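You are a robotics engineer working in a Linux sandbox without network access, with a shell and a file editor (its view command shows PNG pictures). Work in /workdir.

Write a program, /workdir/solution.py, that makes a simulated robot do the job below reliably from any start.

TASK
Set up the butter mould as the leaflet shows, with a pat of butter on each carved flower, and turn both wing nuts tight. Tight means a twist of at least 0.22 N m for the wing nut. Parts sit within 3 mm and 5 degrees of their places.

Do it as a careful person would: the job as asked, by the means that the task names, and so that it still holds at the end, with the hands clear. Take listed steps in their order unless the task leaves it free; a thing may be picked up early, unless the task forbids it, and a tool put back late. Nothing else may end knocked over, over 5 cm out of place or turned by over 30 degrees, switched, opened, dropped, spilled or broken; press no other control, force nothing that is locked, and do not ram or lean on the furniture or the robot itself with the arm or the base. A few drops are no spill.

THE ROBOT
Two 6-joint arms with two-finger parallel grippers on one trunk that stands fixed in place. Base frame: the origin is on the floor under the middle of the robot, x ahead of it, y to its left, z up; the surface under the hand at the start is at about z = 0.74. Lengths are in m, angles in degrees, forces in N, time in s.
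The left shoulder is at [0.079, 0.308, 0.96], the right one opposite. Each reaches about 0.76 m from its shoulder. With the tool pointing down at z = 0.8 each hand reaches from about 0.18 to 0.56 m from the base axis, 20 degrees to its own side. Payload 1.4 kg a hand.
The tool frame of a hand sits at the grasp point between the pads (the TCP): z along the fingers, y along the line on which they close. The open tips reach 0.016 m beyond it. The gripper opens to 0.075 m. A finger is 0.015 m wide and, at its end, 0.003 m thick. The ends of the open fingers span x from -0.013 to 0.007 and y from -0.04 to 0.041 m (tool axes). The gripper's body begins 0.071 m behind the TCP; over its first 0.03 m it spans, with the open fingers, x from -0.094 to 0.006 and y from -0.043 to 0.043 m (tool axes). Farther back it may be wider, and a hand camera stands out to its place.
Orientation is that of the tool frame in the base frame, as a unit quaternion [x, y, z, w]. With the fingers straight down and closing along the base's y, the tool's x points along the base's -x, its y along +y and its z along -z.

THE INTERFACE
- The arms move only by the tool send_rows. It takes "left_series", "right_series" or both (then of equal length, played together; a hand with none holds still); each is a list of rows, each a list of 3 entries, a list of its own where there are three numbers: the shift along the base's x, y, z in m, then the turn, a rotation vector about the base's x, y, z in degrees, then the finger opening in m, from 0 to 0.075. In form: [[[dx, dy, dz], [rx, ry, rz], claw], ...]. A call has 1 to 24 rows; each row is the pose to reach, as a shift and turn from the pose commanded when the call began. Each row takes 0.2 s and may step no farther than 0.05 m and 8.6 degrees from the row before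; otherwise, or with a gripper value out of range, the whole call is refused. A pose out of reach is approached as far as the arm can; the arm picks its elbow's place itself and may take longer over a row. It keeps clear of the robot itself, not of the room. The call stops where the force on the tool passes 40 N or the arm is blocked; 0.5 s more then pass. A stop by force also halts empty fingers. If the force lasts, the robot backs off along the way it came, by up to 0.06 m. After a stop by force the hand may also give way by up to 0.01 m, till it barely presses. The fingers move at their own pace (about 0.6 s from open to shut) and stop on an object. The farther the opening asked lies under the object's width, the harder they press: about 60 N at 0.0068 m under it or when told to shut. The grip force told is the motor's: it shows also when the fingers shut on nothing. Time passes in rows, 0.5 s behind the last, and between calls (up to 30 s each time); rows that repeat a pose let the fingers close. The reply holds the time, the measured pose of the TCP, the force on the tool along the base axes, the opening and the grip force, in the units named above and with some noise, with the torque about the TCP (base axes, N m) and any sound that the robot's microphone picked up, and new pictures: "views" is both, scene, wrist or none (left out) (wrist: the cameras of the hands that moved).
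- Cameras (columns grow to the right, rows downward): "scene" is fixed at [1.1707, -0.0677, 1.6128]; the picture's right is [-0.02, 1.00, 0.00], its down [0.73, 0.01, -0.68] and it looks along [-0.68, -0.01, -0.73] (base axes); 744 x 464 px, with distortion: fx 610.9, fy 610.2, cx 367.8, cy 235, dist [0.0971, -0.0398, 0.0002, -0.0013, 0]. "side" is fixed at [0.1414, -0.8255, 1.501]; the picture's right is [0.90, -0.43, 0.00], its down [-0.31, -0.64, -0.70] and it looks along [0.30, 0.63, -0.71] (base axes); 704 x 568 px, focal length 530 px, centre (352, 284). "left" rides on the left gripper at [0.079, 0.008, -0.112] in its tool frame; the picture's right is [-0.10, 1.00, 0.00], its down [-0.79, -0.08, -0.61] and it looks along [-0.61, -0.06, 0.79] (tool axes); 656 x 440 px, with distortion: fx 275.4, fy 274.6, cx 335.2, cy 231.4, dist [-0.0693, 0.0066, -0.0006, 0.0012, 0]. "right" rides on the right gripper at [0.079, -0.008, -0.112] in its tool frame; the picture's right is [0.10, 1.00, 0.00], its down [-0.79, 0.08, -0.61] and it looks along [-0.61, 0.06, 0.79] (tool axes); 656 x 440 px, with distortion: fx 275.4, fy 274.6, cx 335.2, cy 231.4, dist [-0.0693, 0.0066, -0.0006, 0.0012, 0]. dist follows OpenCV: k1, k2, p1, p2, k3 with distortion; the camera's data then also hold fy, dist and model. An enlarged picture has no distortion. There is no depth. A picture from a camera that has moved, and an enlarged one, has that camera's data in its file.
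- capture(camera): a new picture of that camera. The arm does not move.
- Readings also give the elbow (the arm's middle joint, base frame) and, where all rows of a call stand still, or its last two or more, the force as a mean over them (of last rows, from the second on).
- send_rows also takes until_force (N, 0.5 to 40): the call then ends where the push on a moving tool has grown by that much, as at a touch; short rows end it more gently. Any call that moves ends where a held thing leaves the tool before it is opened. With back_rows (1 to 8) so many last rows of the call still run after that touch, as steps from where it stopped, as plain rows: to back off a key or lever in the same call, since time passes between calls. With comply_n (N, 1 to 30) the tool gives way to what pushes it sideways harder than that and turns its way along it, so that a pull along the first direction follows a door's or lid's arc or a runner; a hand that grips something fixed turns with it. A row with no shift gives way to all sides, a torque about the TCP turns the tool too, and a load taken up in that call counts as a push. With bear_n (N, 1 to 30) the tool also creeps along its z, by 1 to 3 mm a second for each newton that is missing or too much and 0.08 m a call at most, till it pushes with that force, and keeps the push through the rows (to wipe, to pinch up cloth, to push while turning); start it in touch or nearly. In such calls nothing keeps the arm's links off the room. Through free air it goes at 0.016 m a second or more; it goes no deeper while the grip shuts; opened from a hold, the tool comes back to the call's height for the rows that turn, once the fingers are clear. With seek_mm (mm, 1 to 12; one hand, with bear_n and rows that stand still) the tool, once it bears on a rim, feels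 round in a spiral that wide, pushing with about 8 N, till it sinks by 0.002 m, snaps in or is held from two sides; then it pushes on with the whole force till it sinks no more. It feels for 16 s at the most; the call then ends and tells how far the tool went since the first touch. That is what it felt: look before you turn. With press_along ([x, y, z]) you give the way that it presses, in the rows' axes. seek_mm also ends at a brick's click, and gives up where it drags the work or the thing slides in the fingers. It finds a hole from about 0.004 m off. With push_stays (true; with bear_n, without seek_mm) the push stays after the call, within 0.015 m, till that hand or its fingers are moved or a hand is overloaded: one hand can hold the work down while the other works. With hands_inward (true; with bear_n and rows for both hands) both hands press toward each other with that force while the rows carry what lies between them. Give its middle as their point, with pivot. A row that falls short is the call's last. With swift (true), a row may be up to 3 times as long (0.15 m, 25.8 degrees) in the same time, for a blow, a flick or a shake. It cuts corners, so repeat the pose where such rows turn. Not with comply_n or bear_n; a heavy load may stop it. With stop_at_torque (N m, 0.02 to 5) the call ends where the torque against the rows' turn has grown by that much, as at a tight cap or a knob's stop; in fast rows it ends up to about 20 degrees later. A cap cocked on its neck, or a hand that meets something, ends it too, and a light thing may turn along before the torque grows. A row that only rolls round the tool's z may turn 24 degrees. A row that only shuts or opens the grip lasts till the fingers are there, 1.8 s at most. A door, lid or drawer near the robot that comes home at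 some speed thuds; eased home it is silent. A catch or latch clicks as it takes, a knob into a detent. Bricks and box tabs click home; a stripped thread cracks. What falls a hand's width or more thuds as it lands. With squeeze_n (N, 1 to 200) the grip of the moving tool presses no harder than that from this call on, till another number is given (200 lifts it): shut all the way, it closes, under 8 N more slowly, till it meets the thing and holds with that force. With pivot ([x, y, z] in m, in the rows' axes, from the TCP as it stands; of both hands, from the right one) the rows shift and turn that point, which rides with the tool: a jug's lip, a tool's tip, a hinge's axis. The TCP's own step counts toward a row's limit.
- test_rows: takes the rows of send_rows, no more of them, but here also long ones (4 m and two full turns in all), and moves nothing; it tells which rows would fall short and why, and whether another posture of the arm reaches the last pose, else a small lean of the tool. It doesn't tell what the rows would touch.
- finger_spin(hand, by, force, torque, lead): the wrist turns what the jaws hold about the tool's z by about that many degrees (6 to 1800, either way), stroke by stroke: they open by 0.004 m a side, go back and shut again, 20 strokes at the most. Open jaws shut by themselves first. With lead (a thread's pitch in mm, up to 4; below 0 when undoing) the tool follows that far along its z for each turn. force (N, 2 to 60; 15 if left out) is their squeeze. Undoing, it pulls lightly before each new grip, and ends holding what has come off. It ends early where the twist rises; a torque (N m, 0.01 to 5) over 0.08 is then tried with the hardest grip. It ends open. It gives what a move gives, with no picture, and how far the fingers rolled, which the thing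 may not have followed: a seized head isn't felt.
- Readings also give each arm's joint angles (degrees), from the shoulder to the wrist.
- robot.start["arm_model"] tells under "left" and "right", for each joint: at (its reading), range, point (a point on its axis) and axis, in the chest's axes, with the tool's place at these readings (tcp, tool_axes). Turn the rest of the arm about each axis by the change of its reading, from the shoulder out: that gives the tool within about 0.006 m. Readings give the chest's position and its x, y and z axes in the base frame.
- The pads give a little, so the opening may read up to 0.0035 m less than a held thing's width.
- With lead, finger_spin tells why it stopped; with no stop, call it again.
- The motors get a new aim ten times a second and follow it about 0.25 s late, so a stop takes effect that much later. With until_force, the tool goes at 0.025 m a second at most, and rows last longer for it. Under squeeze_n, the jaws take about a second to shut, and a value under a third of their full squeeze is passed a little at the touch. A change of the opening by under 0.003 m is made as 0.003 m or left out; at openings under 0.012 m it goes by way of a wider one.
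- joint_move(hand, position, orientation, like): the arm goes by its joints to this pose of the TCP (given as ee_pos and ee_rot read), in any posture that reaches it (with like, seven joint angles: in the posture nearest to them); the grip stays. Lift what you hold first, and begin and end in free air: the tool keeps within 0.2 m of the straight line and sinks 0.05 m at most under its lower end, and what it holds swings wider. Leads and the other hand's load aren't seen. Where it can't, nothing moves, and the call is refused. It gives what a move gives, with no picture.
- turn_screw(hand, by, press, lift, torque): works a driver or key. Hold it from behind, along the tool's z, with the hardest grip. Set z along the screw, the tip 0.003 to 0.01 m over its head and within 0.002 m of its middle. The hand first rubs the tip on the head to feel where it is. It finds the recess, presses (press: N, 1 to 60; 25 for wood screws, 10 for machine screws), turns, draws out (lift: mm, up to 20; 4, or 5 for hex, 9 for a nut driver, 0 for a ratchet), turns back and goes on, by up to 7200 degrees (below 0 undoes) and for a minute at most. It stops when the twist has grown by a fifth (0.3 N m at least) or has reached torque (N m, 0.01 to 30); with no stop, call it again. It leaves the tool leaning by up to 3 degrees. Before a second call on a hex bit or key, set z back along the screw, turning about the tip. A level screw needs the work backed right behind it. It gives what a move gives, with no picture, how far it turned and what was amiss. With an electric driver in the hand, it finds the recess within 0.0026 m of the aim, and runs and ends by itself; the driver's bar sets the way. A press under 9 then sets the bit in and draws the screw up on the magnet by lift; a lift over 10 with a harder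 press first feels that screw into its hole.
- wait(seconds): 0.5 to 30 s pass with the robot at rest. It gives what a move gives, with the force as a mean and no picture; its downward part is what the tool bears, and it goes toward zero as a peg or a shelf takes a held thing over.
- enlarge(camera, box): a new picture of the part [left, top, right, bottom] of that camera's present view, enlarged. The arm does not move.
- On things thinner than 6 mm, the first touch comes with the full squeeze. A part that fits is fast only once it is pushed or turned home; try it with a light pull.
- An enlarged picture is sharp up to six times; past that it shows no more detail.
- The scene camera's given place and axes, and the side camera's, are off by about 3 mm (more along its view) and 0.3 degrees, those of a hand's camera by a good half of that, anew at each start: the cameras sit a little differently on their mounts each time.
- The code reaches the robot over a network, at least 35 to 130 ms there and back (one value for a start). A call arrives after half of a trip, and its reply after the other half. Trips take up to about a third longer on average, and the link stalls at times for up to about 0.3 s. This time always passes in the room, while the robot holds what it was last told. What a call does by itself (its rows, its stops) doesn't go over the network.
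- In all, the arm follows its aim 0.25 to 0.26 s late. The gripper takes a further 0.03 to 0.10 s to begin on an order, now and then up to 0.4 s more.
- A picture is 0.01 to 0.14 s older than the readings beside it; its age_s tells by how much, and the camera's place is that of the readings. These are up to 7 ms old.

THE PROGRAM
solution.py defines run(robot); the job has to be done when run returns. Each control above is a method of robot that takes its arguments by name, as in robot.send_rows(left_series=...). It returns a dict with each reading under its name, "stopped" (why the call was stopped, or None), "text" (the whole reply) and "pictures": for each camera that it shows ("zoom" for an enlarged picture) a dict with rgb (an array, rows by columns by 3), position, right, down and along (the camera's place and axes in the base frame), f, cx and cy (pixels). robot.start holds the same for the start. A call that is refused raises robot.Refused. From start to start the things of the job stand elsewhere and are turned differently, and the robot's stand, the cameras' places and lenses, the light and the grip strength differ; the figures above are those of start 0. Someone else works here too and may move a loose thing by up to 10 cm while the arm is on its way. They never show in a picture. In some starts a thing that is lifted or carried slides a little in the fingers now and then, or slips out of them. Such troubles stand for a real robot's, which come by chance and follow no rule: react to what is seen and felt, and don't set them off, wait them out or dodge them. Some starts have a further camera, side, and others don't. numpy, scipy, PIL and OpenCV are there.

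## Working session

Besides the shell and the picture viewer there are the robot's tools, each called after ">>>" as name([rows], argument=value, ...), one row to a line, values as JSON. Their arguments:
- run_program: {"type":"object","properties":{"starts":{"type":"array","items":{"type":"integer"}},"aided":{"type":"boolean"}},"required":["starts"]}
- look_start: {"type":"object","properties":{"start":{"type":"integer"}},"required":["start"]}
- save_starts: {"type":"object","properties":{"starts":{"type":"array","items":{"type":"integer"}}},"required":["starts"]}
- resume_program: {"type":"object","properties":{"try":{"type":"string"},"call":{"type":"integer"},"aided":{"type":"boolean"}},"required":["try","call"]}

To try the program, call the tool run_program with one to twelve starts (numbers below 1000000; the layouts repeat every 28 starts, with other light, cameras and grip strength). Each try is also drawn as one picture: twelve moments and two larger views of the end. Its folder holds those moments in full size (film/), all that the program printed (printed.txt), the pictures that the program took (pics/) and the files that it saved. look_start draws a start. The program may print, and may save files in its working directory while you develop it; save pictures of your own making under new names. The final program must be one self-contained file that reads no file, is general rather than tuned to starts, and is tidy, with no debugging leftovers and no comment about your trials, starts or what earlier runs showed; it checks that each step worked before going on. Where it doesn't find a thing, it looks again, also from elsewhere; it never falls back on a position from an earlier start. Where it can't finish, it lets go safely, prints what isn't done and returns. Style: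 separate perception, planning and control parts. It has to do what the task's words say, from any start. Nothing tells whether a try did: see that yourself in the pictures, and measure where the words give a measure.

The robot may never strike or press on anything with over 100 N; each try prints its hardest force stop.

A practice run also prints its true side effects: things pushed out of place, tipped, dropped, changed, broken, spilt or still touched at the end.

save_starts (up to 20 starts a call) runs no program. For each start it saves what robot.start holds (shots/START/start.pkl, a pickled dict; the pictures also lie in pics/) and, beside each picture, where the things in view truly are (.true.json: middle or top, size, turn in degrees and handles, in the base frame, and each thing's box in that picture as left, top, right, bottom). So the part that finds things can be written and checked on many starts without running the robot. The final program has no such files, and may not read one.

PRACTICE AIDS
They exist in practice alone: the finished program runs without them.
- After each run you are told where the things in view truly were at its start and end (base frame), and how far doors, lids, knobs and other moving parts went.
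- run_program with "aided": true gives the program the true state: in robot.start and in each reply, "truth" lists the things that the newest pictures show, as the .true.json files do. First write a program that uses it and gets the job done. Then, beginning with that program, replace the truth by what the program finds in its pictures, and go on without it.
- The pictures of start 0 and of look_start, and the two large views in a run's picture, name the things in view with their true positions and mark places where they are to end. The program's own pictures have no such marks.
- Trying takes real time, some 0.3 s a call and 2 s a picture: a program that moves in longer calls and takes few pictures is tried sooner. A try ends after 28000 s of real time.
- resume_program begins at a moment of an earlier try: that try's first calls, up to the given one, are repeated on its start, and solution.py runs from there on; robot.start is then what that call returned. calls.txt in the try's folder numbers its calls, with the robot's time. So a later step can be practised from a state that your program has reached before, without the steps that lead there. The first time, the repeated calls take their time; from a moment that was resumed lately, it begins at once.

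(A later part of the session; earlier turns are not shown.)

```bash
cd /workdir && cat src/skills.py
```

```text
from control import *


class Stuck(Exception):
    """The job cannot be finished."""


class Seat:
    """A part's place in the base's frame. It is let go `drop` above it and may first touch at the `entries` above it."""

    def __init__(self, kind, x, y, z, turn=0, entries=(), drop=0):
        self.kind, self.pose = kind, pose(rot_z(turn * DEG), np.array([x, y, z]) * MM)
        self.entries, self.drop = np.array(entries) * MM, drop * MM
        self.thing, self.hand, self.done = None, None, False

    def poses(self):
        return [self.pose @ pose(rot_z(a * DEG)) for a in range(0, 360, 30 if self.kind == "wing nut" else 180)]


def leaflet_steps():
    return [[Seat("carved plate", x, 0, 24, entries=[5]) for x in (-39, 39)],
            [Seat("long side", 0, y, 18, entries=[18, 6]) for y in (-29, 29)],
            [Seat("cross board", x, 0, 24, 90, entries=[50, 22]) for x in (0, -78, 78)],
            [Seat("butter pat", x, 0, 36, entries=[38], drop=22) for x in (-39, 39)],
            [Seat("pressing block", x, 0, 64, entries=[10]) for x in (-39, 39)],
            [Seat("press bar", 0, 0, 97, entries=[23])],
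            [Seat("wing nut", x, 0, 118, entries=[2]) for x in (-118, 118)]]


NUT_DOWN, PITCH, TIGHT = 0.111, 1.25 * MM, 0.48
BOSS_GRASP = pinch(0, 0, 3.5 * MM, 0, 0)


def resting_doubt(thing, place, shift_mm, turn_deg):
    """The covariance of a thing that rests on the table or on other things; a lying nut may also roll onto a wing."""
    cov = spread((shift_mm, shift_mm, 0.2), (0.2, 0.2, turn_deg)) + is_perched(thing.kind, place) * spread(3, 4)
    return cov + (thing.kind == "wing nut" and rest_of(thing.kind, place) == 1) * spread(0, (0, 0, 12), place[:3, :3])


class Worker:
    """The handling skills."""

    def __init__(self, link, world, planner):
        self.link, self.world, self.planner = link, world, planner
        self.arms = {hand: Arm(link, world, name) for name, hand in world.hands.items()}
        self.finder, self.base = Finder(world), None

    def note(self, *words):
        pass

    def way(self, arm, goal, opening):
        up, middle, over = self.planner.path(arm.hand, goal, arm.opening if opening is None else opening)
        rise = arm.straight(up, 0.025) if norm(pose_gap(arm.hand.tool, up)[0]) > 2 * MM else []
        return rise + [middle, over] + arm.straight(goal, 0.02, over)

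    def travel(self, arm, goal, opening=None, look=True):
        arm.go(self.way(arm, goal, opening), opening, look=look)

    def park(self, needed=None):
        """Takes the arms home, both at once if both are out, unless only the needed one is."""
        homes = {arm: mirrored(hand, *HOME) for hand, arm in self.arms.items()}
        out = [arm for arm, home in homes.items() if norm(pose_gap(arm.hand.tool, home)[0]) > 0.05]
        if len(out) == 2:
            go_together({arm: self.way(arm, homes[arm], None) for arm in out})
        elif out and out[0] is not needed:
            self.travel(out[0], homes[out[0]], look=False)

    def call_on(self, hand):
        """The arm of this hand, with the other one out of its way."""
        self.park(self.arms[hand])
        return self.arms[hand]

    def look_from(self, hand, tool):
        """The arm of this hand, with a picture from this pose or as near to it as it gets."""
        arm = self.call_on(hand)
        try:
            self.travel(arm, tool, OPEN)
        except FellShort:
            arm.rest()
        return arm

    def survey(self):
        """Finds the parts and maps the table: from across it, from high above, and if need be from nearer by."""
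        for hand, arm in self.arms.items():
            arm.go([mirrored(hand, *HOME)], OPEN)
        self.finder.take_in(View(self.link.capture(camera="scene")["pictures"]["scene"]), self.world.cameras["scene"])
        for rows in (HIGH_LOOKOUTS, LOW_LOOKOUTS):
            for hand, tool in self.planner.lookouts(rows):
                self.finder.take_in(View(self.look_from(hand, tool).picture), hand)
            self.finder.settle()
            missing = [looks.shape.name for looks in self.finder.missing() if looks.shape.name != "leaflet"]
            if not missing:
                self.finder.add_holders()
            self.planner.floor = self.finder.floor()
            if not missing:
                self.base = self.world.of_kind("base")[0]
                for name, camera in self.world.cameras.items():
                    if name != "scene":
                        self.world.observe(View(self.link.capture(camera=name)["pictures"][name]), camera)
                return
        raise Stuck("not found: " + ", ".join(missing))

    def search_views(self, point):
        """Pictures of the place round the point, then of the whole table, each with its camera and how far to look."""
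        for camera in self.world.cameras.values():
            view = self.enlarged(camera, point + box_dots((-0.12, 0.12), (-0.12, 0.12), (0, 0), 1))
            if view:
                self.world.observe(view, camera)
                yield view, camera, 0.15
        for views, reach in ((self.planner.vantages(point), 0.15), (self.planner.lookouts(LOW_LOOKOUTS + HIGH_LOOKOUTS), 1.5)):
            for hand, tool in views:
                arm = self.look_from(hand, tool)
                arm.look()
                yield arm.view, hand, reach

    def find_again(self, thing):
        """Looks for a lost thing till one picture shows it clearly or two agree."""
        earlier = []
        for view, camera, reach in self.search_views(thing.centre):
            sighting = self.finder.spot(view, camera, thing, reach)
            self.note("spot", view, thing, sighting)
            if sighting and sighting.quality > 0.5:
                if sighting.quality > 0.78 or any(norm(s.centre - sighting.centre) < 8 * MM for s in earlier):
                    self.world.relocate(thing, sighting.pose, resting_doubt(thing, sighting.pose, 3, 4), camera)
                    return
                earlier.append(sighting)
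        raise Stuck("a %s cannot be found" % thing.kind)

    def distrust(self, thing):
        """Allows for a thing having slid between the pads, or having been pushed."""
        if thing.holder:
            about_pads = carried(np.eye(3), thing.grip[:3, 3] - PAD)
            turn = min(0.6 / thing.shape.size.max(), 10)
            self.world.loosen(thing, about_pads @ spread((5, 0.4, 5), (turn / 4, turn, turn / 4)) @ about_pads.T)
        else:
            self.world.loosen(thing, spread(3, 4) if thing.base else resting_doubt(thing, thing.pose, 8, 8))

    def watch(self, arm, *things):
        """Looks from the hand, and once more with less trust in the model if one of these things does not fit."""
        state = self.world.state()
        arm.look()
        self.note("look", arm, things)
        doubtful = [t for t in things if not t.fits()]
        if doubtful:
            self.world.restore(state)
            arm.rest()
            self.world.slacken(arm.hand, 9)
            for t in doubtful:
                self.distrust(t)
            state = self.world.state()
            arm.look()
            self.note("look", arm, things)
            for t in things:
                if not t.fits(0.5 if t.holder else 0.4 if t.base or t is self.base else 0.62):
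                    self.world.restore(state)
                    t.lost = not t.holder and not t.base
                    raise Trouble("the %s is not where it should be" % t.kind)
        for t in self.planner.loose():
            if t.seen[1] > 40 and not t.holder:
                t.strikes = (t.strikes + 1) * (t.seen[0] < 0.4)

    def enlarged(self, camera, points):
        """An enlarged picture of these points from a fixed camera, or None if they are out of its view."""
        box = camera.box_round(points)
        return box and View(self.link.enlarge(camera=camera.name, box=box)["pictures"]["zoom"])

    def glance(self, thing):
        """Fits the model to the fixed camera that shows most of the thing; of a held one, most that the hand's doesn't."""
        def worth(camera):
            camera.view.pose = camera.pose
            shown = visible_edges(camera.view, thing, self.world.known, self.world.covers(camera), 1.0)["weight"].sum()
            return shown * (0.3 + abs(unit(thing.centre - camera.pose[:3, 3]) @ thing.holder.tool[:3, 1]) if thing.holder else 1)

        def agreement():
            """How well the thing fits this picture and the last one from the hand that holds it."""
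            for picture, eye in views:
                picture.pose = eye.pose
            return np.mean([support(picture, thing, self.world.known, self.world.covers(eye))[0] for picture, eye in views])

        camera, thing.seen = max(self.world.cameras.values(), key=worth), (0.0, 0.0)
        view = self.enlarged(camera, apply(thing.pose, thing.shape.corners))
        if not view:
            return
        state = self.world.state()
        self.world.observe(view, camera)
        self.note("glance", view, (thing, self.base), camera.name)
        if thing.seen[1] > 25 and not thing.fits():
            views = [(view, camera)] + ([(self.arms[thing.holder].view, thing.holder)] if thing.holder else [])
            before, first, seen = agreement(), self.world.state(), thing.seen
            self.world.restore(state)
            self.distrust(thing)
            for picture, eye in views:
                self.world.observe(picture, eye)
            self.note("glance", view, (thing, self.base), "again %.2f %.2f" % (before, agreement()))
            if agreement() < max(before + 0.08, 0.6):
                self.world.restore(first)
                thing.seen = seen

    def steer(self, arm, target, tolerance, tries=3):
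        """Corrects by the readings till the tool is at the pose."""
        for _ in range(tries):
            if norm(pose_gap(arm.hand.tool, target)[0]) < tolerance:
                break
            arm.go([target], pace=0.3)

    def close_on(self, arm, move):
        """Grips a part. On a pat the fingers go to a set opening, short of where they would dent it."""
        if move.thing.kind != "butter pat":
            arm.grip(0, squeeze_n=200 if move.thing.kind != "wing nut" else 10 if move.width > 0.03 else 25)
            return
        for part in (0.943, 0.918, 0.893):
            arm.grip(move.width * part, 2, squeeze_n=200)
            if arm.hand.squeeze > 2.2:
                return
            arm.grip(move.width + 5 * MM)

    def pick(self, arm, move):
        thing, hand = move.thing, arm.hand

        def tool(height):
            return raised(stance(thing) @ move.tool, height)

        thing.tried_grasps.append((hand, move.tool))
        over = apply(thing.pose, thing.shape.corners)[:, 2].max() - apply(tool(0), CLOUD.hull)[:, 2].min()
        self.travel(arm, tool(over + 0.04), move.opening)
        self.watch(arm, thing)
        arm.go(arm.straight(tool(over + 0.005)), look=True)
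        self.watch(arm, thing)
        touching = thing.kind == "wing nut" and rest_of(thing.kind, thing.pose) > 0
        arm.go(arm.straight(tool(3 * MM * touching), 0.006), look=True)
        self.watch(arm, thing)
        self.steer(arm, tool(3 * MM * touching), 1.5 * MM)
        if touching:
            arm.go(arm.straight(tool(-1.5 * MM), 0.003), free=False)
        self.note("grasp", arm, tool(0))
        miss, ahead = pose_gap(hand.tool, tool(0))[0], -unit(np.cross(UP, hand.tool[:3, 1]))
        short = np.clip(miss @ ahead, 0, 0.02 * (hand.joints[2] < CREEPS_BELOW))
        if norm(miss - ahead * short) > 8 * MM:
            raise Trouble("the hand does not get to the " + thing.kind)
        thing.lost, thing.guesses = True, [thing.pose]
        self.close_on(arm, move)
        self.note("width", hand.width / MM, move.width / MM)
        if abs(hand.width - move.width + 1 * MM) > (12 if move.rough else 4.2 if thing.kind == "butter pat" else 3.5) * MM:
            raise Trouble("the grip on the %s failed" % thing.kind)
        planned, grip = inv(move.tool), inv(hand.tool) @ thing.pose
        d, turn = pose_gap(planned, grip)
        grip, cov = moved(planned, d * [1, 0, 1], turn * [0, 1, 0]), spread((0.8, 0.2, 0.8), (0.4, 1.5, 0.25))
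        if move.rough:
            grip, cov = between(planned, inv(hand.tool) @ thing.pose, 0.5), spread(3, (3, 3, 12), planned[:3, :3] @ thing.pose[:3, :3].T)
        elif thing.kind == "butter pat":
            across = np.abs(move.tool[:2, 1])
            thing.shape = make_butter(squeezed=1 - across * (1 - (hand.width + 0.2 * MM) / move.width))
        elif thing.kind == "pressing block" or (thing.kind == "wing nut" and not touching):
            grip = moved(grip, turn=planned[:3, 2] * (turn @ planned[:3, 2]))
            cov = cov + spread(0, (0, 0, 3), planned[:3, :3])
        elif thing.kind == "wing nut":
            grip = inv(hand.tool) @ thing.pose
            grip = moved(grip, -apply(grip, UP * WING_TIP) * [0, 1, 0])
            about_tips = carried(np.eye(3), -grip[:3, 2] * WING_TIP)
            cov = about_tips @ spread((1, 0.3, 1), (4, 7, 4)) @ about_tips.T
        self.world.take(thing, hand, grip, cov)
        arm.go(arm.straight(raised(hand.tool, 0.03), 0.01), look=True)
        self.watch(arm, thing)

    def let_go(self, arm, move, opening):
        self.world.put(move.thing, move.thing.pose, spread(1.5, 2), arm.hand)
        arm.grip(opening, 2)

    def put_down(self, arm, move):
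        thing = move.thing

        def tool(height):
            planned = move.place @ (move.tool if move.rough or thing.kind == "wing nut" else inv(thing.grip))
            lowest = apply(planned @ thing.grip, thing.shape.corners)[:, 2].min()
            return raised(planned, TABLE + height - lowest)

        self.travel(arm, tool(0.02))
        arm.look()
        arm.go(arm.straight(tool(-1.5 * MM), 0.005), free=False)
        self.note("tilt", math.degrees(math.acos(thing.pose[2, 2])))
        if apply(thing.pose, thing.shape.corners)[:, 2].min() > TABLE + 5 * MM:
            self.planner.floor.shun(move.place[:3, 3])
            move.tries += 1
            raise Trouble("the %s does not get down to the table" % thing.kind)
        self.let_go(arm, move, move.opening)
        rest = at_rest(thing.kind, thing.pose)
        self.world.put(thing, rest, resting_doubt(thing, rest, 2.5, 5), arm.hand)
        thing.guesses = []
        back = -unit(arm.hand.tool[:3, 2] * [1, 1, 0]) * 0.02 * (move.opening < move.width + 7 * MM)
        clear = moved(arm.hand.tool, back + UP * 4 * MM)
        arm.go(arm.straight(clear, 0.007) + arm.straight(raised(clear, 0.046), start=clear), look=True)
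        self.watch(arm, thing)

    def swing(self, arm, move, droop):
        """Lets the bar turn to this slope in a light grip on one end, with its other end on the table."""
        bar, level = move.thing, move.place @ move.tool
        ahead, length = -unit(np.cross(UP, level[:3, 1])), bar.shape.size[0] / 2 - RAKE_HOLD[0]
        way = [moved(level, length * (ahead * (1 - math.cos(a)) + UP * math.sin(a))) for a in np.linspace(move.droop, droop, 12)]
< truncated lines 299-401 >
....kind == "butter pat" and at[2, 2] < math.cos(2.5 * DEG)
            if self.misfit(thing, self.base.pose @ local)[1] < entry - 2.5 * MM and not tipped_up:
                return offset
            scatter = rng.normal(size=3) * [0.6 * MM, 0.6 * MM, 0.5 * MM / thing.shape.size[0]] * (attempt > 2)
            offset = np.clip(offset - 0.7 * np.array([*at[:2, 3], yaw_of(at)]) + scatter, -limit, limit)
        raise Trouble("the %s does not go in" % thing.kind)

    def sweep_in(self, arm, thing, local):
        """Drags a long side's lower corner across the groove till it drops in, then lowers the other end."""
        out, end = np.sign(local[1, 3] * local[1, 1]), np.sign(apply(inv(thing.grip), PAD)[0])
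        corner = np.array([end * 98, out * 5, 0]) * MM

        def play(step, *keys):
            """Each key: the corner's shift toward its end, outward and up (mm), and how far the other end is raised."""
            path = [arm.hand.tool]
            for x, y, z, pitch in keys:
                at = pose(rot_y(end * pitch * DEG), corner + np.array([end * x, out * y, z]) * MM) @ shift(*-corner)
                path += arm.straight(self.base.pose @ local @ at @ inv(thing.grip), step * MM, path[-1])
            arm.go(path[1:], free=z > 20, look=True)
            self.world.jolt(thing)
            self.watch(arm, thing, self.base)
            self.note("down", thing, self.base.pose @ local, 0, z * MM, arm.hand.force, np.zeros(3))
            return apply(inv(self.base.pose @ local) @ thing.pose, corner)[2]

        for attempt in range(4):
            play(8, (-6, 3.5 + attempt, 23, 2))
            low = play(1.5, (-6, 3.5 + attempt, 9, 2), (-6, 1, 0, 2), (-6, -7, 0, 2), (-6, 5, 0, 2), (-6, 0, 0, 2))
            for reach in (8, 9, 10):
                if 2.5 * MM < low < 12 * MM:
                    low = play(2, (-6, -reach, 0, 2), (-6, reach, 0, 2), (-6, -reach, 0, 2), (-6, 0, 0, 2))
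            for _ in range(2 * (low < 3.5 * MM)):
                play(3, (-4, 0, 1, 2), (7, 0, 1, 2), (7, 0, 0, 0), (6, 0, -2, -1), (0, 0, -3, 0))
                if self.misfit(thing, self.base.pose @ local)[1] < 3 * MM:
                    return
        raise Trouble("the long side does not go in")

    def check_grip(self, move):
        """A part that has swung round between the pads is to be put down and taken anew."""
        if abs(pose_gap(inv(move.tool), move.thing.grip)[1][1]) > 15 * DEG:
            move.tries += 1
            raise Trouble("the %s has turned in the fingers" % move.thing.kind)

    def tap_down(self, arm, thing, place):
        """Pushes a dropped pat level with the fingertips, unless a fixed camera shows that it is."""
        state = self.world.state()
        self.glance(thing)
        self.note("tap", thing.seen, self.misfit(thing, place))
        if thing.seen[0] < 0.62 or thing.seen[1] < 10 or self.misfit(thing, place)[1] > 4 * MM:
            self.world.restore(state)
            tip = min(apply(arm.hand.tool, CLOUD.at(0.0)), key=lambda point: point[2])
            low = moved(arm.hand.tool, apply(place, UP * (thing.shape.size[2] + 4 * MM)) - tip)
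            high = raised(low, 0.045)
            arm.go(arm.straight(high) + [high] * 3, POKING)
            arm.go(arm.straight(low, 0.004) + arm.straight(high, 0.015, low), free=False, look=True)

    def lower_in(self, arm, move):
        """Brings the held part over its seat and down into it."""
        thing, (seat, local) = move.thing, move.goal
        self.travel(arm, self.base.pose @ raised(local, seat.entries[0] + 0.022) @ inv(thing.grip))
        self.world.jolt(thing)
        self.watch(arm, thing, self.base)
        self.check_grip(move)
        self.hover(arm, thing, local, seat.entries[0] + 0.009, 4 * MM)
        self.glance(thing)
        self.check_grip(move)
        if thing.kind == "long side":
            self.sweep_in(arm, thing, local)
        else:
            self.hover(arm, thing, local, seat.entries[0] + 0.004, (1.1 if seat.drop else 1.5) * MM)
            for entry in seat.entries:
                offset = self.peck(arm, thing, local, entry, max(entry - 7 * MM, -3 * MM))
            end = pose(rot_z(offset[2] / 2), (*offset[:2] / 2, seat.drop or -3 * MM))
            arm.go(arm.straight(self.base.pose @ local @ end @ inv(thing.grip), 0.005), free=False, look=True)
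            self.world.jolt(thing)
            self.watch(arm, thing, self.base)
            if seat.drop:
                self.glance(thing)
            self.note("down", thing, self.base.pose @ local, 0, 0, arm.hand.force, offset)
        if self.misfit(thing, self.base.pose @ local)[1] > max(seat.drop + 0.009, 0.012):
            raise Trouble("the %s does not go down" % thing.kind)

    def insert(self, arm, move):
        """Builds the held part in. One that leaves the fingers right over its seat may well have dropped into it."""
        thing, (seat, local) = move.thing, move.goal
        thing.guesses.append(self.base.pose @ local)
        try:
            self.lower_in(arm, move)
        except Trouble:
            sideways, high = self.misfit(thing, self.base.pose @ local)
            if not arm.hand.has_lost_load() or sideways > 6 * MM or high > seat.entries[0] + 6 * MM:
                raise
        self.let_go(arm, move, move.width + (0.02 if seat.drop else 0.007))
        place, tilts = self.base.pose @ local, np.minimum(1.5, 2 * MM / thing.shape.size[[1, 0, 0]] / DEG)
        self.world.put(thing, place, spread((1, 1, 1.5), tilts, place[:3, :3]), self.base)
        arm.go(arm.straight(raised(arm.hand.tool, 0.05), 0.01), look=True)
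        if seat.drop:
            self.tap_down(arm, thing, place)
        self.watch(arm, thing, self.base)
        self.note("placed", thing, self.base.pose @ local)
        if not self.settle_in(thing, seat):
            self.glance(thing)
            if not self.settle_in(thing, seat):
                raise Trouble("the %s does not sit right" % thing.kind)

    def settle_in(self, thing, seat):
        """Takes the part as built in if it sits in the seat. Returns whether it does."""
        sideways, high = min(self.misfit(thing, self.base.pose @ local) for local in seat.poses())
        if sideways < 3.5 * MM and high < (8 if seat.drop else 3.5) * MM:
            thing.base, seat.thing, seat.done = self.base, thing, True
        return seat.done

    def on_stud(self, seat, yaw, height):
        return pose(rot_z(yaw), apply(self.base.pose, [*seat.pose[:2, 3], height]))

    def stroke_ends(self, hand, seat, grasp):
        """The nut's turn with the wrist wound back, and at the end of a stroke, which leaves room for tightening."""
        ends = []
        for roll in (-102 * DEG, 78 * DEG):
            yaw = math.atan2(*(self.on_stud(seat, 0, 0)[:3, 3] - hand.kin.foot)[1::-1]) - roll
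            yaw -= math.atan2(-grasp[0, 1], grasp[1, 1])
            for _ in range(4):
                yaw += wrap(hand.joints_for(self.on_stud(seat, yaw, NUT_DOWN) @ grasp)[5] - roll)
            ends.append(yaw)
        return ends

    def turn(self, arm, seat, grasp, start, end, height, **options):
        yaws = np.linspace(start, end, int(abs(end - start) / (7.9 * DEG)) + 2)[1:]
        return arm.go([self.on_stud(seat, yaw, height) @ grasp for yaw in yaws], **options)

    def start_nut(self, arm, move):
        """Sets the nut on its stud and gives it a first turn, till a light pull no longer lifts it."""
        thing, seat, hand = move.thing, move.goal[0], arm.hand
        rest = seat.pose[2, 3]
        for attempt in range(4):
            first, last = self.stroke_ends(hand, seat, inv(thing.grip))
            local = inv(self.base.pose) @ self.on_stud(seat, first, rest)
            self.travel(arm, self.base.pose @ raised(local, 0.022) @ inv(thing.grip))
            self.watch(arm, thing, self.base)
            self.hover(arm, thing, local, 0.009, 2 * MM)
            self.glance(thing)
            self.hover(arm, thing, local, 0.005, 0.8 * MM)
            arm.go(arm.straight(self.base.pose @ raised(local, -0.004) @ inv(thing.grip), 0.002), free=False)
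            self.turn(arm, seat, inv(thing.grip), first, last, rest - 0.004, free=False, stop_at_torque=0.15)
            low = hand.tool
            arm.go(arm.straight(raised(low, 0.009), 0.003), free=False)
            self.note("pull", (hand.tool[2, 3] - low[2, 3]) / MM, hand.force)
            if hand.tool[2, 3] - low[2, 3] < 0.004:
                arm.go([low], free=False)
                there = self.on_stud(seat, yaw_of(thing.pose), rest)
                self.world.put(thing, there, spread((0.3, 0.3, 1), (0.5, 0.5, 8)), self.base)
                thing.base, seat.thing, seat.hand = self.base, thing, hand
                arm.grip(OPEN, 2)
                return
        raise Trouble("the wing nut does not take the thread")

    def find_wings(self, arm, thing):
        """Looks at a nut on its stud, whichever way its wings point."""
        def agreement(where):
            others = [t for t in self.world.known if t is not thing]
            share, count = support(arm.view, Body(thing.shape, where), others, arm.hand.bodies())
            return (share - 0.5) * count

        self.watch(arm, self.base)
        best = max((moved(thing.pose, turn=UP * a * DEG) for a in range(-90, 90, 6)), key=agreement)
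        if agreement(best) > agreement(thing.pose) + 2:
            self.world.put(thing, best, spread((0.3, 0.3, 0.8), (0.3, 0.3, 4)), self.base)
            self.world.observe(arm.view, arm.hand, [thing], rough=False)

    def screw_down(self, seat):
        """Turns a nut down its stud, half a turn at a time, and then tight."""
        thing, hand, arm = seat.thing, seat.hand, self.call_on(seat.hand)
        first, last = self.stroke_ends(hand, seat, BOSS_GRASP)

        def height():
            return float(np.clip((inv(self.base.pose) @ thing.pose)[2, 3], NUT_DOWN, seat.pose[2, 3]))

        def wound_back():
            return first + 11 * DEG - (first + 11 * DEG - yaw_of(thing.pose)) % math.pi

        def turned():
            return (first + last) / 2 + wrap(yaw_of(hand.tool @ inv(BOSS_GRASP)) - (first + last) / 2)

        if norm(apply(hand.tool, PAD) - thing.centre) > 0.008:
            self.travel(arm, self.on_stud(seat, wound_back(), height() + 0.03) @ BOSS_GRASP, OPEN)
            self.find_wings(arm, thing)
            arm.go(arm.straight(self.on_stud(seat, wound_back(), height()) @ BOSS_GRASP, 0.008))
        stops = 0
        for stroke in range(22):
            for _ in range(3):
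                self.turn(arm, seat, BOSS_GRASP, turned(), wound_back(), height(), look=True)
                self.find_wings(arm, thing)
                if abs(wrap(wound_back() - turned(), math.pi)) < 12 * DEG:
                    break
            arm.grip(0, squeeze_n=30)
            start, stopped = turned(), False
            if abs(hand.width - 17 * MM) < 4 * MM:
                stopped = self.turn(arm, seat, BOSS_GRASP, start, last, height() - 1.5 * MM, free=False, stop_at_torque=0.13)
            stops = (stops + 1) * stopped
            self.note("stroke", thing, seat, height() / MM, hand.width / MM, stopped, hand.torque[2])
            seat.done = stopped and height() < NUT_DOWN + (1 + min(stops, 2) * 1.5) * MM and self.tighten(arm, seat, turned())
            arm.grip(OPEN)
            gone = turned() - start
            there = self.on_stud(seat, yaw_of(thing.pose) + gone, max(height() + PITCH * gone / (2 * math.pi), NUT_DOWN))
            self.world.put(thing, there, spread((0.3, 0.3, 0.6), (0.3, 0.3, 12)), self.base)
            if seat.done:
                arm.go(arm.straight(raised(hand.tool, 0.04), 0.01))
                return
        raise Trouble("the wing nut does not come tight")

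    def tighten(self, arm, seat, yaw):
        """Turns on in small steps till the wrist shows the twist, with a margin for its friction."""
        arm.grip(0, 2, squeeze_n=200)
        for step in range(1, 12):
            arm.go([self.on_stud(seat, yaw - step * 3 * DEG, NUT_DOWN) @ BOSS_GRASP] * 2, free=False)
            self.note("twist", arm.hand.torque[2])
            if arm.hand.torque[2] > TIGHT or arm.hand.joints[5] > 110 * DEG:
                break
        tight = arm.hand.torque[2] > TIGHT
        arm.go([arm.hand.tool], free=False)
        return tight

    def move_base(self, site):
        """Takes the base by both studs to its site."""
        def plan():
            way = self.planner.carry_base(base, site)
            if not way:
                raise Trouble("the base cannot be taken by both studs")
            return way

        base = self.base
        self.park()
        for attempt in range(2):
            go_together({self.arms[hand]: self.way(self.arms[hand], raised(start, 0.075), 0.045)
                         for hand, (start, _) in plan()[0].items()}, 0.045, views="wrist")
            for arm in self.arms.values():
                self.watch(arm, base)
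            tools, site, lift = plan()
            if all(norm(pose_gap(hand.tool, ends[0])[1]) < 0.3 for hand, ends in tools.items()):
                break
        arms = {self.arms[hand]: ends for hand, ends in tools.items()}
        go_together({arm: arm.straight(raised(start, 0.06)) + arm.straight(start, start=raised(start, 0.06))
                     for arm, (start, _) in arms.items()})
        for arm, (start, _) in arms.items():
            self.steer(arm, start, 1.5 * MM)
            arm.grip(0, squeeze_n=30)
            self.note("width", arm.hand.width / MM, 16)
            if abs(arm.hand.width - 15.5 * MM) > 3 * MM:
                raise Trouble("the grip on a stud failed")
        first = base.pose
        studs = {arm: apply(inv(first), apply(ends[0], PAD)) for arm, ends in arms.items()}
        count = int(max(norm(pose_gap(*ends)[0]) for ends in arms.values()) / 0.012) + 2

        def tool(arm, part, height):
            m = between(*arms[arm], part)
            return moved(m, apply(between(first, site, part), studs[arm]) - apply(m, PAD) + UP * height)

        rises = np.linspace(0, lift, int(lift / 0.01) + 2)[1:]
        way = [(0, h) for h in rises] + [(p, lift) for p in np.linspace(0, 1, count)[1:]] + [(1, lift - h) for h in rises]
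        go_together({arm: [tool(arm, *at) for at in way] for arm in arms})
        a, b = sorted(arms, key=lambda arm: studs[arm][0])
        pads = [apply(arm.hand.tool, PAD) for arm in (a, b)]
        where = pose(rot_z(math.atan2(*(pads[1] - pads[0])[1::-1])), (*np.mean(pads, 0)[:2], TABLE))
        self.note("base", where, site, lift)
        self.world.put(base, where, spread((3, 3, 0.2), (0.1, 0.1, 1.5)))
        for arm in arms:
            arm.grip(0.045, 2)
        go_together({arm: arm.straight(raised(arm.hand.tool, 0.08)) for arm in arms}, views="wrist")
        for arm in arms:
            self.watch(arm, base)
```

```bash
cd /workdir && sed -n 296,404p src/skills.py
```

```text
        bar, level = move.thing, move.place @ move.tool
        ahead, length = -unit(np.cross(UP, level[:3, 1])), bar.shape.size[0] / 2 - RAKE_HOLD[0]
        way = [moved(level, length * (ahead * (1 - math.cos(a)) + UP * math.sin(a))) for a in np.linspace(move.droop, droop, 12)]
        self.travel(arm, raised(way[0], 0.005), look=False)
        arm.grip(0, 3, squeeze_n=2)
        move.droop = droop
        arm.go(way, free=False)
        arm.grip(0, 3, squeeze_n=200)
        self.world.take(bar, arm.hand, about(PAD, rot_y(droop)) @ inv(move.tool), spread((2, 0.2, 2), (0.4, 3, 0.4)))
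        arm.go(arm.straight(raised(arm.hand.tool, 0.02)), look=True)
        self.watch(arm, bar)

    def rake(self, arm, move):
        """Draws a far part nearer with the end of the bar, which is then to go back to where it lay."""
        bar, (thing, pull) = move.thing, move.rakes
        start = moved(move.place @ move.tool @ about(PAD, rot_y(DROOP)) @ inv(move.tool), -thing.pose[:3, 3])
        move.rakes, move.goal, move.place = None, None, bar.guesses[0]
        thing.shoves += 1

        def tool(height, part=0.0):
            return moved(start, thing.pose[:3, 3] + UP * height + pull * part) @ inv(bar.grip)

        self.swing(arm, move, DROOP)
        self.travel(arm, tool(0.04))
        self.watch(arm, bar, thing)
        arm.go(arm.straight(tool(0.01)), look=True)
        self.watch(arm, bar, thing)
        self.glance(thing)
        self.note("grasp", arm, tool(0.01))
        low, end = -5 * MM, 1 + 0.02 / norm(pull)
        way = arm.straight(tool(low), 0.005) + arm.straight(tool(low, end), 0.008, tool(low))
        arm.go(way + arm.straight(tool(0.04, end - 0.1), 0.012, way[-1]), free=False)
        self.take_as_shoved(thing, pull * 0.9)

    def take_as_shoved(self, thing, push):
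        there = moved(thing.pose, push)
        self.world.put(thing, there, resting_doubt(thing, there, 15, 15))
        thing.lost, thing.guesses, thing.tried_grasps = True, [there], []

    def nudge(self, thing, hand, tool, push):
        """Pushes a part clear of its neighbours with the fingertips."""
        arm, start = self.call_on(hand), moved(tool, -thing.pose[:3, 3])
        self.travel(arm, raised(tool, 0.06), POKING)
        self.watch(arm, thing)
        arm.go(arm.straight(moved(start, thing.pose[:3, 3] + UP * 0.025)), look=True)
        self.watch(arm, thing)
        start = moved(start, thing.pose[:3, 3])
        end = moved(start, push + unit(push) * 0.01)
        self.take_as_shoved(thing, push)
        arm.go(arm.straight(start, 0.006) + arm.straight(end, 0.005, start) + arm.straight(raised(end, 0.05), 0.01, end), free=False)

    def deliver(self, move):
        """Takes the part in the hand to its seat or to its place on the table."""
        arm = self.call_on(move.hand)
        move.tries += 1
        if move.rakes:
            self.rake(arm, move)
        if move.droop:
            self.swing(arm, move, 0)
        if not move.goal:
            self.put_down(arm, move)
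        elif move.thing.kind == "wing nut":
            self.start_nut(arm, move)
        else:
            self.insert(arm, move)

    def withdraw(self, arm):
        """Lifts a hand that is down among the things; an empty one opens a little first."""
        if arm.hand.tool[2, 3] < TABLE + 0.17:
            if not arm.hand.load:
                arm.go([arm.hand.tool], min(arm.hand.width + 0.012, OPEN), free=False)
            with contextlib.suppress(FellShort):
                arm.go(arm.straight(raised(arm.hand.tool, 0.04), 0.008))

    def misfit(self, thing, place):
        """How far the part's lower corners are from over their places, and how high the highest is above its place."""
        corners = np.array([(x, y, 0) for x in (-0.5, 0.5) for y in (-0.5, 0.5)]) * thing.shape.size
        gaps = apply(inv(place) @ thing.pose, corners) - corners
        return np.abs(gaps[:, :2]).max(), gaps[:, 2].max()

    def hover(self, arm, thing, local, height, tolerance):
        """Brings the held part over its seat, and corrects it by eye."""
        for _ in range(3):
            arm.go(arm.straight(self.base.pose @ raised(local, height) @ inv(thing.grip), 0.008), look=True)
            self.watch(arm, thing, self.base)
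            if self.misfit(thing, self.base.pose @ local)[0] < tolerance:
                break
        self.note("align", thing, self.base.pose @ local)

    def peck(self, arm, thing, local, entry, depth):
        """Lowers the part past an entry. Where it lands on the rim, the picture shows how to aim the next try."""
        offset, limit, rng = np.zeros(3), np.array([4 * MM, 4 * MM, 2 * DEG]), np.random.default_rng(0)

        def tool(height):
            return self.base.pose @ local @ pose(rot_z(offset[2]), (*offset[:2], height)) @ inv(thing.grip)

        for attempt in range(12):
            above = tool(entry + 4 * MM)
            arm.go([above] * 3 + arm.straight(tool(depth), 0.0025, above), pace=0.3, free=False, look=True)
            self.world.jolt(thing)
            self.watch(arm, thing, self.base)
            if attempt % 3 == 1 or thing.kind == "butter pat":
                self.glance(thing)
            self.note("down", thing, self.base.pose @ local, entry, depth, arm.hand.force, offset)
            at = inv(self.base.pose @ local) @ thing.pose
            tipped_up = thing.kind == "butter pat" and at[2, 2] < math.cos(2.5 * DEG)
            if self.misfit(thing, self.base.pose @ local)[1] < entry - 2.5 * MM and not tipped_up:
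                return offset
            scatter = rng.normal(size=3) * [0.6 * MM, 0.6 * MM, 0.5 * MM / thing.shape.size[0]] * (attempt > 2)
```

```bash
cd /workdir && cat src/job.py src/harness.py; cat build.py; cat dev_solution.py
```

```text
from skills import *

# ---------------------------------------------------------------- the job

MOST_STEPS, MOST_TROUBLES = 110, 30


class Job:
    """Follows the leaflet, planning each piece of work afresh from what the model holds."""

    def __init__(self, worker):
        self.worker, self.world, self.planner = worker, worker.world, worker.planner
        self.steps, self.move, self.nuts = leaflet_steps(), None, []
        self.site, self.base_moves, self.prepared, self.stuck, self.corridors = None, 0, set(), set(), {}

    @property
    def base(self):
        return self.worker.base

    def seats_for(self, kind):
        return [seat for step in self.steps for seat in step if seat.kind == kind and not seat.thing]

    def route(self, thing, seats, where, **options):
        """The way of a part to one of these seats, with the base at `where`. A nut best goes to the stud on its own
        side, in the hand of that side."""
        goals, extra = [(seat, local) for seat in seats for local in seat.poses()], 0
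        if thing.kind == "wing nut":
            sides = np.sign([(where @ local)[1, 3] - where[1, 3] for _, local in goals])
            self.nuts = self.nuts or sorted(self.world.of_kind("wing nut"), key=lambda t: t.pose[1, 3])
            astray = (sides > 0) != self.nuts.index(thing)
            extra = [4 * (sides * hand.kin.foot[1] < 0) + 15 * astray * (len(seats) > 1) for hand in self.planner.hands]
        move = self.planner.route(thing, [where @ raised(local, seat.drop) for seat, local in goals], extra, **options)
        if move and move.goal is not None:
            move.goal = goals[move.goal]
        return move

    def route_in_turn(self, thing, where, aside=False):
        """The way of a part to its seat, with all built in by then that the leaflet has before it."""
        order = [step[0].kind for step in self.steps]
        left = [t for t in self.world.things if t is not thing and t is not self.base
                and (t.kind not in order or order.index(t.kind) >= order.index(thing.kind))]
        later = Relief(self.planner.floor, left + [Body(self.base.shape if thing.kind == order[0] else MOULD, where)])
        return self.route(thing, self.seats_for(thing.kind), where, aside=aside, later=later)

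    def keep_clear(self, where):
        self.planner.reserved = [footprint(self.base.shape, where, 0.03)] + [
            corridor for thing, corridor in self.corridors.items() if not thing.base]

    def unblock(self, thing, seats):
        """The move that takes another part out of the way of the hand that is to fetch this one, or None."""
        others = sorted((t for t in self.planner.loose() if t is not thing), key=lambda t: norm(t.centre - thing.centre))
        for other in others[:4]:
            move = self.route(thing, seats, self.base.pose, without=other)
            if move:
                self.corridors[thing] = apply(stance(thing) @ move.tool, CLOUD.hull * 1.2)
                self.keep_clear(self.base.pose)
                return self.route_in_turn(other, self.base.pose, aside=True)
        return None

    def rake_for(self, thing):
        """The move with the bar that serves to draw a far part nearer, or None."""
        bar = self.world.of_kind("press bar")[0]
        if thing in self.planner.loose() and thing is not bar and not bar.base and thing.shoves < 3:
            for place, pull in self.planner.rakes(thing, bar)[:12]:
                move = self.planner.route(bar, [place, place @ pose(rot_z(math.pi))], as_rake=True)
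                if move and move.cost < 12:
                    move.rakes = None if move.goal is None else (thing, pull)
                    return move
        return None

    def nudge(self, thing):
        """Pushes a part to where it is easier to grasp. Returns whether there was a way to."""
        plan = thing.shoves < 5 and self.planner.nudge(thing)
        if plan:
            thing.shoves += 1
            self.worker.nudge(thing, *plan)
        return bool(plan)

    def carry(self, move):
        if move.spare() < (STRAIN if move.thing.tried_grasps else 0.03):
            move = self.rake_for(move.thing) or move
        self.move = move
        self.worker.note("move", move)
        self.worker.pick(self.worker.call_on(move.hand), move)
        self.worker.deliver(move)

    def prepare(self):
        """Clears the site, brings the base there, and moves the parts that could not be fetched once the mould stands.
        Returns whether there was something to do."""
        if self.site is None:
            self.site = self.planner.site(self.base, self.stuck)
        sited = norm(pose_gap(self.base.pose, self.site)[0]) < 0.02 and abs(
            wrap(yaw_of(self.base.pose) - yaw_of(self.site), math.pi)) < 10 * DEG or self.base_moves >= 3
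        where = self.base.pose if sited else self.site
        self.keep_clear(where)
        in_way = self.planner.fallen_on(self.base) + ([] if sited else self.planner.lying_on(self.base, where))
        for thing in in_way + [t for t in self.planner.loose() if t not in self.prepared]:
            move = self.route_in_turn(thing, where, aside=thing in in_way)
            if not move and min(norm((thing.centre - hand.kin.foot)[:2]) for hand in self.planner.hands) > 0.55:
                move = self.rake_for(thing)
            if move and move.goal and move.thing is thing:
                self.prepared.add(thing)
            elif move:
                self.carry(move)
                return True
            elif thing in in_way and not sited and thing not in self.stuck:
                self.stuck.add(thing)
                self.site = None
                return True
        if not sited:
            self.base_moves, self.prepared = self.base_moves + 1, set()
            self.worker.move_base(self.site)
        return not sited

    def build(self, step):
        """Brings a part of this step nearer to its seat, or screws it down."""
        started = [seat for seat in step if seat.thing and not seat.done]
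        if started:
            return self.worker.screw_down(started[0])
        seat = next(seat for seat in step if not seat.done)
        seats = self.seats_for(seat.kind) if seat.kind == "wing nut" else [seat]
        self.keep_clear(self.base.pose)
        parts = [t for t in self.world.of_kind(seat.kind) if not t.base]
        if seat.kind != "wing nut" and any(self.worker.settle_in(t, seat) for t in parts):
            return None
        moves = [self.route(t, seats, self.base.pose) if t in parts else self.route_in_turn(t, self.base.pose, aside=True)
                 for t in self.planner.fallen_on(self.base)]
        if not any(moves):
            moves = [self.route(t, seats, self.base.pose) for t in parts]
        if not any(moves):
            moves = [self.unblock(t, seats) or self.rake_for(t) for t in parts]
        if any(moves):
            self.carry(min(filter(None, moves), key=lambda move: move.cost))
        elif not any(self.nudge(t) for t in parts):
            raise Stuck("there is no way to fetch a " + seat.kind)

    def advance(self):
        """Does the next piece of work. Returns False when there is none left."""
        step = next((step for step in self.steps if not all(seat.done for seat in step)), None)
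        lost = [t for t in self.world.things if t.lost or t.strikes > 2]
        if step is None:
            return False
        if self.base is None:
            self.worker.survey()
        elif self.move and self.move.thing.holder and not self.base.lost:
            if self.move.tries > 1 and not self.move.droop:
                self.move = self.planner.aside(self.move.hand)
            self.worker.deliver(self.move)
        elif lost:
            lost[0].lost = True
            self.worker.find_again(lost[0])
        elif any(seat.thing for seat in self.steps[0]) or not self.prepare():
            self.build(step)
        return True

    def recover(self):
        """Takes note of what has left the fingers, and gets the hands clear."""
        for hand, arm in self.worker.arms.items():
            if hand.has_lost_load():
                thing = hand.load
                self.world.put(thing, at_rest(thing.kind, thing.pose), spread(30, 30))
                thing.lost = True
        for arm in self.worker.arms.values():
            self.worker.withdraw(arm)

    def work(self):
        troubles, shaken = 0, False
        for _ in range(MOST_STEPS):
            try:
                if shaken:
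                    self.recover()
                shaken = False
                if not self.advance():
                    return
            except Stuck:
                raise
            except Exception as trouble:
                print("Trouble:", trouble)
                troubles, shaken = troubles + 1, True
                if troubles > MOST_TROUBLES:
                    break
        raise Stuck("too many tries have failed")

    def finish(self):
        """Puts down what a hand still holds, takes the hands away, and tells what is left."""
        for _ in range(3):
            try:
                self.recover()
                if self.move and self.move.thing.holder:
                    self.worker.deliver(self.move if self.move.droop else self.planner.aside(self.move.hand))
                self.worker.park()
                break
            except Exception as trouble:
                print("Trouble:", trouble)
        left = [seat.kind for step in self.steps for seat in step if not seat.done]
        print("Not done: " + ", ".join(left) if left else "The mould is set up and both wing nuts are tight.")


def run(robot):
    world = World(robot.start)
    job = Job(Worker(robot, world, Planner(world)))
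    try:
        job.work()
    except Stuck as reason:
        print("Giving up:", reason)
    job.finish()
import os
os.environ.setdefault("OPENBLAS_NUM_THREADS","1")
import pickle, time, os, json, sys
from job import *
import world as W
np.set_printoptions(precision=1,suppress=True,linewidth=170)
SH={{'base':'mould base','slate':'butter slate'}.get(k,k):v for k,v in SHAPES.items()}
def truth_pose(t):
    n=t['name']; c=np.array(t['centre'],float); R=rot_z(t['yaw']*DEG)
    if n=='wing nut' and t['tilt']>45:
        R=R@rot_x(math.pi/2); return pose(R,c-R[:,2]*.0115)
    c[2]=t['foot_top_z'][0]; return pose(R,c)
class Link:
    def __init__(s,robot,n=0): s.robot=robot; s.n=n; s.start=robot.start; s.clock=0; s.Refused=robot.Refused; s.truth={}
    def __getattr__(s,k):
        if k.startswith('__') or k=='robot': raise AttributeError(k)
        f=getattr(s.robot,k)
        def call(**kw):
            s.n+=1; r=f(**kw); s.clock=r.get('clock') or s.clock
            if r.get('truth'): s.truth=r['truth']
            if REC: os.makedirs('rec',exist_ok=True); pickle.dump((k,kw,r),open('rec/%03d.pkl'%s.n,'wb'))
            if r['stopped']: print('  [%d] STOP'%s.n,r['stopped'])
            for line in r['text'].split('\n'):
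                if not line.startswith(('stops so far','clock','left_','right_','chest','taken','left joints','right joints','truth')) and k!='enlarge': print('  [%d] >'%s.n,line[:300])
            return r
        return call
    def __getstate__(s): return {k:v for k,v in s.__dict__.items() if k not in('robot','Refused','start')}
def draw(view,bodies,hands=(),scale=2,crop=None,scene=None,spacing=3):
    im=cv2.resize(view.rgb,None,fx=scale,fy=scale,interpolation=cv2.INTER_CUBIC)
    for b in bodies:
        e=visible_edges(view,b,scene or bodies,hands,spacing)
        for p,r in zip(e['pixel'],e['rim']):
            cv2.circle(im,tuple(np.round(((p+.5)*scale-.5)*16).astype(int).tolist()),9,(255,0,255) if r else (0,255,0),-1,cv2.LINE_AA,4)
    if crop: im=im[int(crop[1]*scale):int(crop[3]*scale),int(crop[0]*scale):int(crop[2]*scale)]
    return im
def zoom_box(view,pts,pad=8):
    px=view.project(pts)[0]; lo=np.maximum(px.min(0)-pad,0); hi=np.minimum(px.max(0)+pad,[view.width,view.height])
    return [int(lo[0]),int(lo[1]),int(hi[0]),int(hi[1])] if (hi-lo).min()>8 else None
def add_truth(w,things,cov=spread((1,1,.2),(.2,.2,1))):
    for t in things:
        if t['name'] in SH and t['name']!='leaflet': w.add(Thing(SH[t['name']],truth_pose(t)),cov)
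    if not w.of_kind('board stand'):
        c=sorted(w.of_kind('cross board'),key=lambda t:t.pose[1,3])[-1]
        w.add(Thing(SH['board stand'],c.pose@pose(rot_z(-math.pi/2),[0,0,-.008])),cov)
    if not w.of_kind('slate'):
        a,b=w.of_kind('butter pat'); w.add(Thing(SH['butter slate'],pose(a.pose[:3,:3]@rot_z(math.pi/2),(a.pose[:3,3]+b.pose[:3,3])/2-UP*.008)),spread((3,3,.2),(.2,.2,2)))
    fl=Floor(); u=np.zeros(Floor.SIZE,np.uint8)
    lo=min(apply(t.pose,t.shape.corners)[:,0].min() for t in w.things); hi=max(apply(t.pose,t.shape.corners)[:,1].max() for t in w.things)
    Floor.paint(u,[(x,y) for x in(lo-.02,.7) for y in(-.55,hi)],1); fl.usable=u>0
    return fl

def f1(v,k=1): return '['+' '.join('%.1f'%x for x in np.asarray(v)/k)+']'
def lean_of(T): return math.degrees(math.asin(np.clip(-T[2,0],-1,1)))
class DevWorker(Worker):
    def note(s,what,*a):
        n='[%d %.0fs]'%(s.link.n,s.link.clock)
        if what=='look':
            arm,things=a; bad=[t for t in s.world.things if t.seen[1]>10 and t.seen[0]<.6]
            if bad or VERB or any(t.seen[0]<.8 for t in things): print(n,'look',arm.name[0],' '.join('%s %.2f/%d'%(t.kind[:5],*t.seen) for t in things),'| bad:',[t.kind[:5] for t in s.world.things if t.seen[1]>10 and t.seen[0]<.6])
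            im=draw(arm.view,[t for t in s.world.things if t.seen[1]],[b for h in s.world.hands.values() for b in h.bodies()],scene=s.world.things)
            os.makedirs('ov',exist_ok=True); cv2.imwrite('ov/%03d.jpg'%s.link.n,im[...,::-1],[1,85])
        elif what=='glance':
            view,things,cam=a
            if VERB or cam!='scene' or any(t.seen[0]<.8 for t in things): print(n,'glance',cam,' '.join('%s %.2f/%d'%(t.kind[:5],*t.seen) for t in things),'| bad:',[t.kind[:5] for t in s.world.things if t.seen[1]>10 and t.seen[0]<.6])
            im=draw(view,[t for t in s.world.things if t.seen[1]],s.world.covers(None),scene=s.world.things,spacing=5)
            os.makedirs('ov',exist_ok=True); cv2.imwrite('ov/%03d.jpg'%s.link.n,im[...,::-1],[1,85])
        elif what=='spot':
            view,t,x=a; print(n,'spot',t.kind,'was',f1(t.pose[:3,3],MM),x and ('q %.2f share %.2f'%(x.quality,x.share),f1(x.pose[:3,3],MM),round(yaw_of(x.pose)/DEG),round(math.acos(x.pose[2,2])/DEG)),[(u['centre'],u['yaw'],u['tilt']) for u in s.link.truth if u['name'] in SH and SH[u['name']].name==t.kind])
            os.makedirs('ov',exist_ok=True); cv2.imwrite('ov/%03d.jpg'%s.link.n,draw(view,[Body(x.looks.shape,x.pose)] if x else [])[...,::-1],[1,85])
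        elif what=='grasp': d,r=pose_gap(a[1],a[0].hand.tool); print(n,'grasp miss',f1(d,MM),f1(r,DEG))
        elif what in('align','down','placed'):
            m=inv(a[1])@a[0].pose; print(n,what,f1(m[:3,3],MM),f1(log_rot(m[:3,:3]),DEG),*(('entry %.0f cmd %.0f F'%(a[2]/MM,a[3]/MM),f1(a[4]),'off',f1(a[5]/[MM,MM,DEG]),s.brief(a[0])) if what=='down' else ()))
            if what=='placed': s.show_truth(a[0])
        elif what=='move': m=a[0]; print(n,'=== move',m.thing.kind,m.hand.name,'cost %.1f lean %.0f w %.0f'%(m.cost,lean_of(m.place@m.tool),m.width/MM),f1(m.thing.pose[:3,3],MM),'->',f1(m.place[:3,3],MM),bool(m.goal),'rough'*int(m.rough))
        elif what=='stroke':
            t=min((t for t in s.link.truth if t['name']=='wing nut'),key=lambda t:norm(t['centre']-a[0].centre),default=None)
            print(n,'stroke h%.1f w%.1f'%(a[2],a[3]),a[4],a[5],'yaw %.0f %.2f'%(yaw_of(a[0].pose)/DEG,a[0].seen[0]),t and (t['yaw'],round(t['foot_top_z'][0]/MM-740)))
        elif what=='base': print(n,'base',f1(a[0][:3,3],MM),'%.1f'%(yaw_of(a[0])/DEG),'site',f1(a[1][:3,3],MM),'%.1f'%(yaw_of(a[1])/DEG),a[2])
        else: print(n,what,*[round(x,2) if isinstance(x,float) else x for x in a])
    def brief(s,thing):
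        tr=[t for t in s.link.truth if t['name'] in SH and SH[t['name']].name==thing.kind]
        if not tr: return ''
        t=min(tr,key=lambda t:norm(np.array(t['centre'])-thing.centre)); return 'T z%.0f t%s'%(t['foot_top_z'][0]/MM-740,t['tilt'])
    def show_truth(s,thing):
        tr=[t for t in s.link.truth if t['name'] in SH and SH[t['name']].name==thing.kind]
        if tr:
            t=min(tr,key=lambda t:norm(np.array(t['centre'])-thing.centre)); print('    truth',t['centre'],t['yaw'],t['tilt'],t['foot_top_z'],'est',f1(thing.centre,MM),'%.1f'%(yaw_of(thing.pose)/DEG))
def save(job):
    for a in job.worker.arms.values(): a.view=None
    if job.worker.base: job.worker.finder.pictures=[]; job.worker.finder.sightings=[]; job.worker.finder.found={}
    os.makedirs('ck',exist_ok=True); pickle.dump(job,open('ck/%03d.pkl'%job.worker.link.n,'wb')); print('CK',job.worker.link.n,'%.0fs real %.0fs cpu'%(time.time()-T0,time.process_time()))
def load(path,robot=None):
    job=pickle.load(open(path,'rb')); l=job.worker.link
    if robot: l.robot=robot; l.start=robot.start; l.Refused=robot.Refused
    for t in job.world.things:
        t.shape=SHAPES[t.kind]
        for k,v in dict(tried_grasps=[],shoves=0,handled=False).items(): t.__dict__.setdefault(k,v)
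    for h in job.world.hands.values(): h.__dict__.setdefault('squeeze',4); h.__dict__.setdefault('links',[make_box('link',38,42,l/MM+70,0).done() for l in (0.1,h.kin.upper,h.kin.fore,h.kin.neck)])
    job.__dict__.setdefault('nuts',[]); job.__dict__.setdefault('stuck',set())
    if job.move: job.move.__dict__.setdefault('droop',0); job.move.__dict__.setdefault('rakes',None)
    return job
T0=time.time()
VERB=False
REC=True

class DevJob(Job):
    def advance(s):
        try: return super().advance()
        except Trouble as e: print('[%d] TROUBLE'%s.worker.link.n,e); raise
        except Stuck: raise
        except Exception: import traceback; print('CRASH',traceback.format_exc()); raise
        finally: save(s)
def drive(job):
    """Runs the job with the log in log.txt, and prints a short summary."""
    import contextlib, traceback
    with open('log.txt','w',buffering=1) as f, contextlib.redirect_stdout(f):
        try: job.work()
        except Stuck as e: print('STUCK',e)
        except Exception: print('CRASH',traceback.format_exc())
        job.finish()
    L=open('log.txt').read().split('\n')
    print('calls',job.worker.link.n,'troubles',sum('TROUBLE' in l for l in L),[l for l in L if l.startswith(('STUCK','CRASH'))],L[-2][:150])
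def dev_run(robot):
    link=Link(robot); w=World(robot.start); pickle.dump(robot.start,open('start.pkl','wb'))
    drive(DevJob(DevWorker(link,w,Planner(w))))
def resume(robot,path,steps=None):
    """Goes on from a checkpoint; the robot may have moved since."""
    job=load(path,robot); job.world.take_reading(robot.start) if 'left_ee_pos' in robot.start else None
    for a in job.worker.arms.values():
        if norm(pose_gap(a.aim,a.hand.reading)[0])>.012: a.aim=a.hand.reading.copy(); a.adrift=True
    if any(h.has_lost_load() for h in job.world.hands.values()): job.recover()
    if steps: import job as J; J.MOST_STEPS=steps; job.finish=lambda:None; job.__class__=ShortJob
    drive(job)
class ShortJob(DevJob):
    def __getstate__(s): return {k:v for k,v in s.__dict__.items() if k!='finish'}
"""Joins src/*.py into one self-contained solution.py."""
import re,sys
parts=[]; imports=[]
for name in "geom kin shapes vision world finding planning control skills job".split():
    s=open(f'/workdir/src/{name}.py').read()
    s=re.sub(r'^from \w+ import \*\n','',s,flags=re.M)
    imports+=re.findall(r'^(?:import|from) .*$',s,flags=re.M)
    s=re.sub(r'^(?:import|from) .*\n','',s,flags=re.M)
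    s=re.sub(r'^ *self\.(worker\.)?note\(.*\n','',s,flags=re.M)
    s=s.replace('    def note(self, *words):\n        pass\n\n','')
    parts.append(s.strip('\n'))
std=sorted(i for i in set(imports) if i.split()[1] in("contextlib","functools","itertools","math"))
rest=sorted((i for i in set(imports) if i not in std),key=lambda i:(i.startswith('from'),i))
head=open('/workdir/src/head.txt').read()
open(sys.argv[1] if len(sys.argv)>1 else '/workdir/solution.py','w').write(head+'\n'.join(std)+'\n\n'+'\n'.join(rest)+'\n\n'+'\n\n\n'.join(parts)+'\n')
import sys; sys.path.insert(0,'/workdir/src')
from harness import *
def run(robot): dev_run(robot)
```

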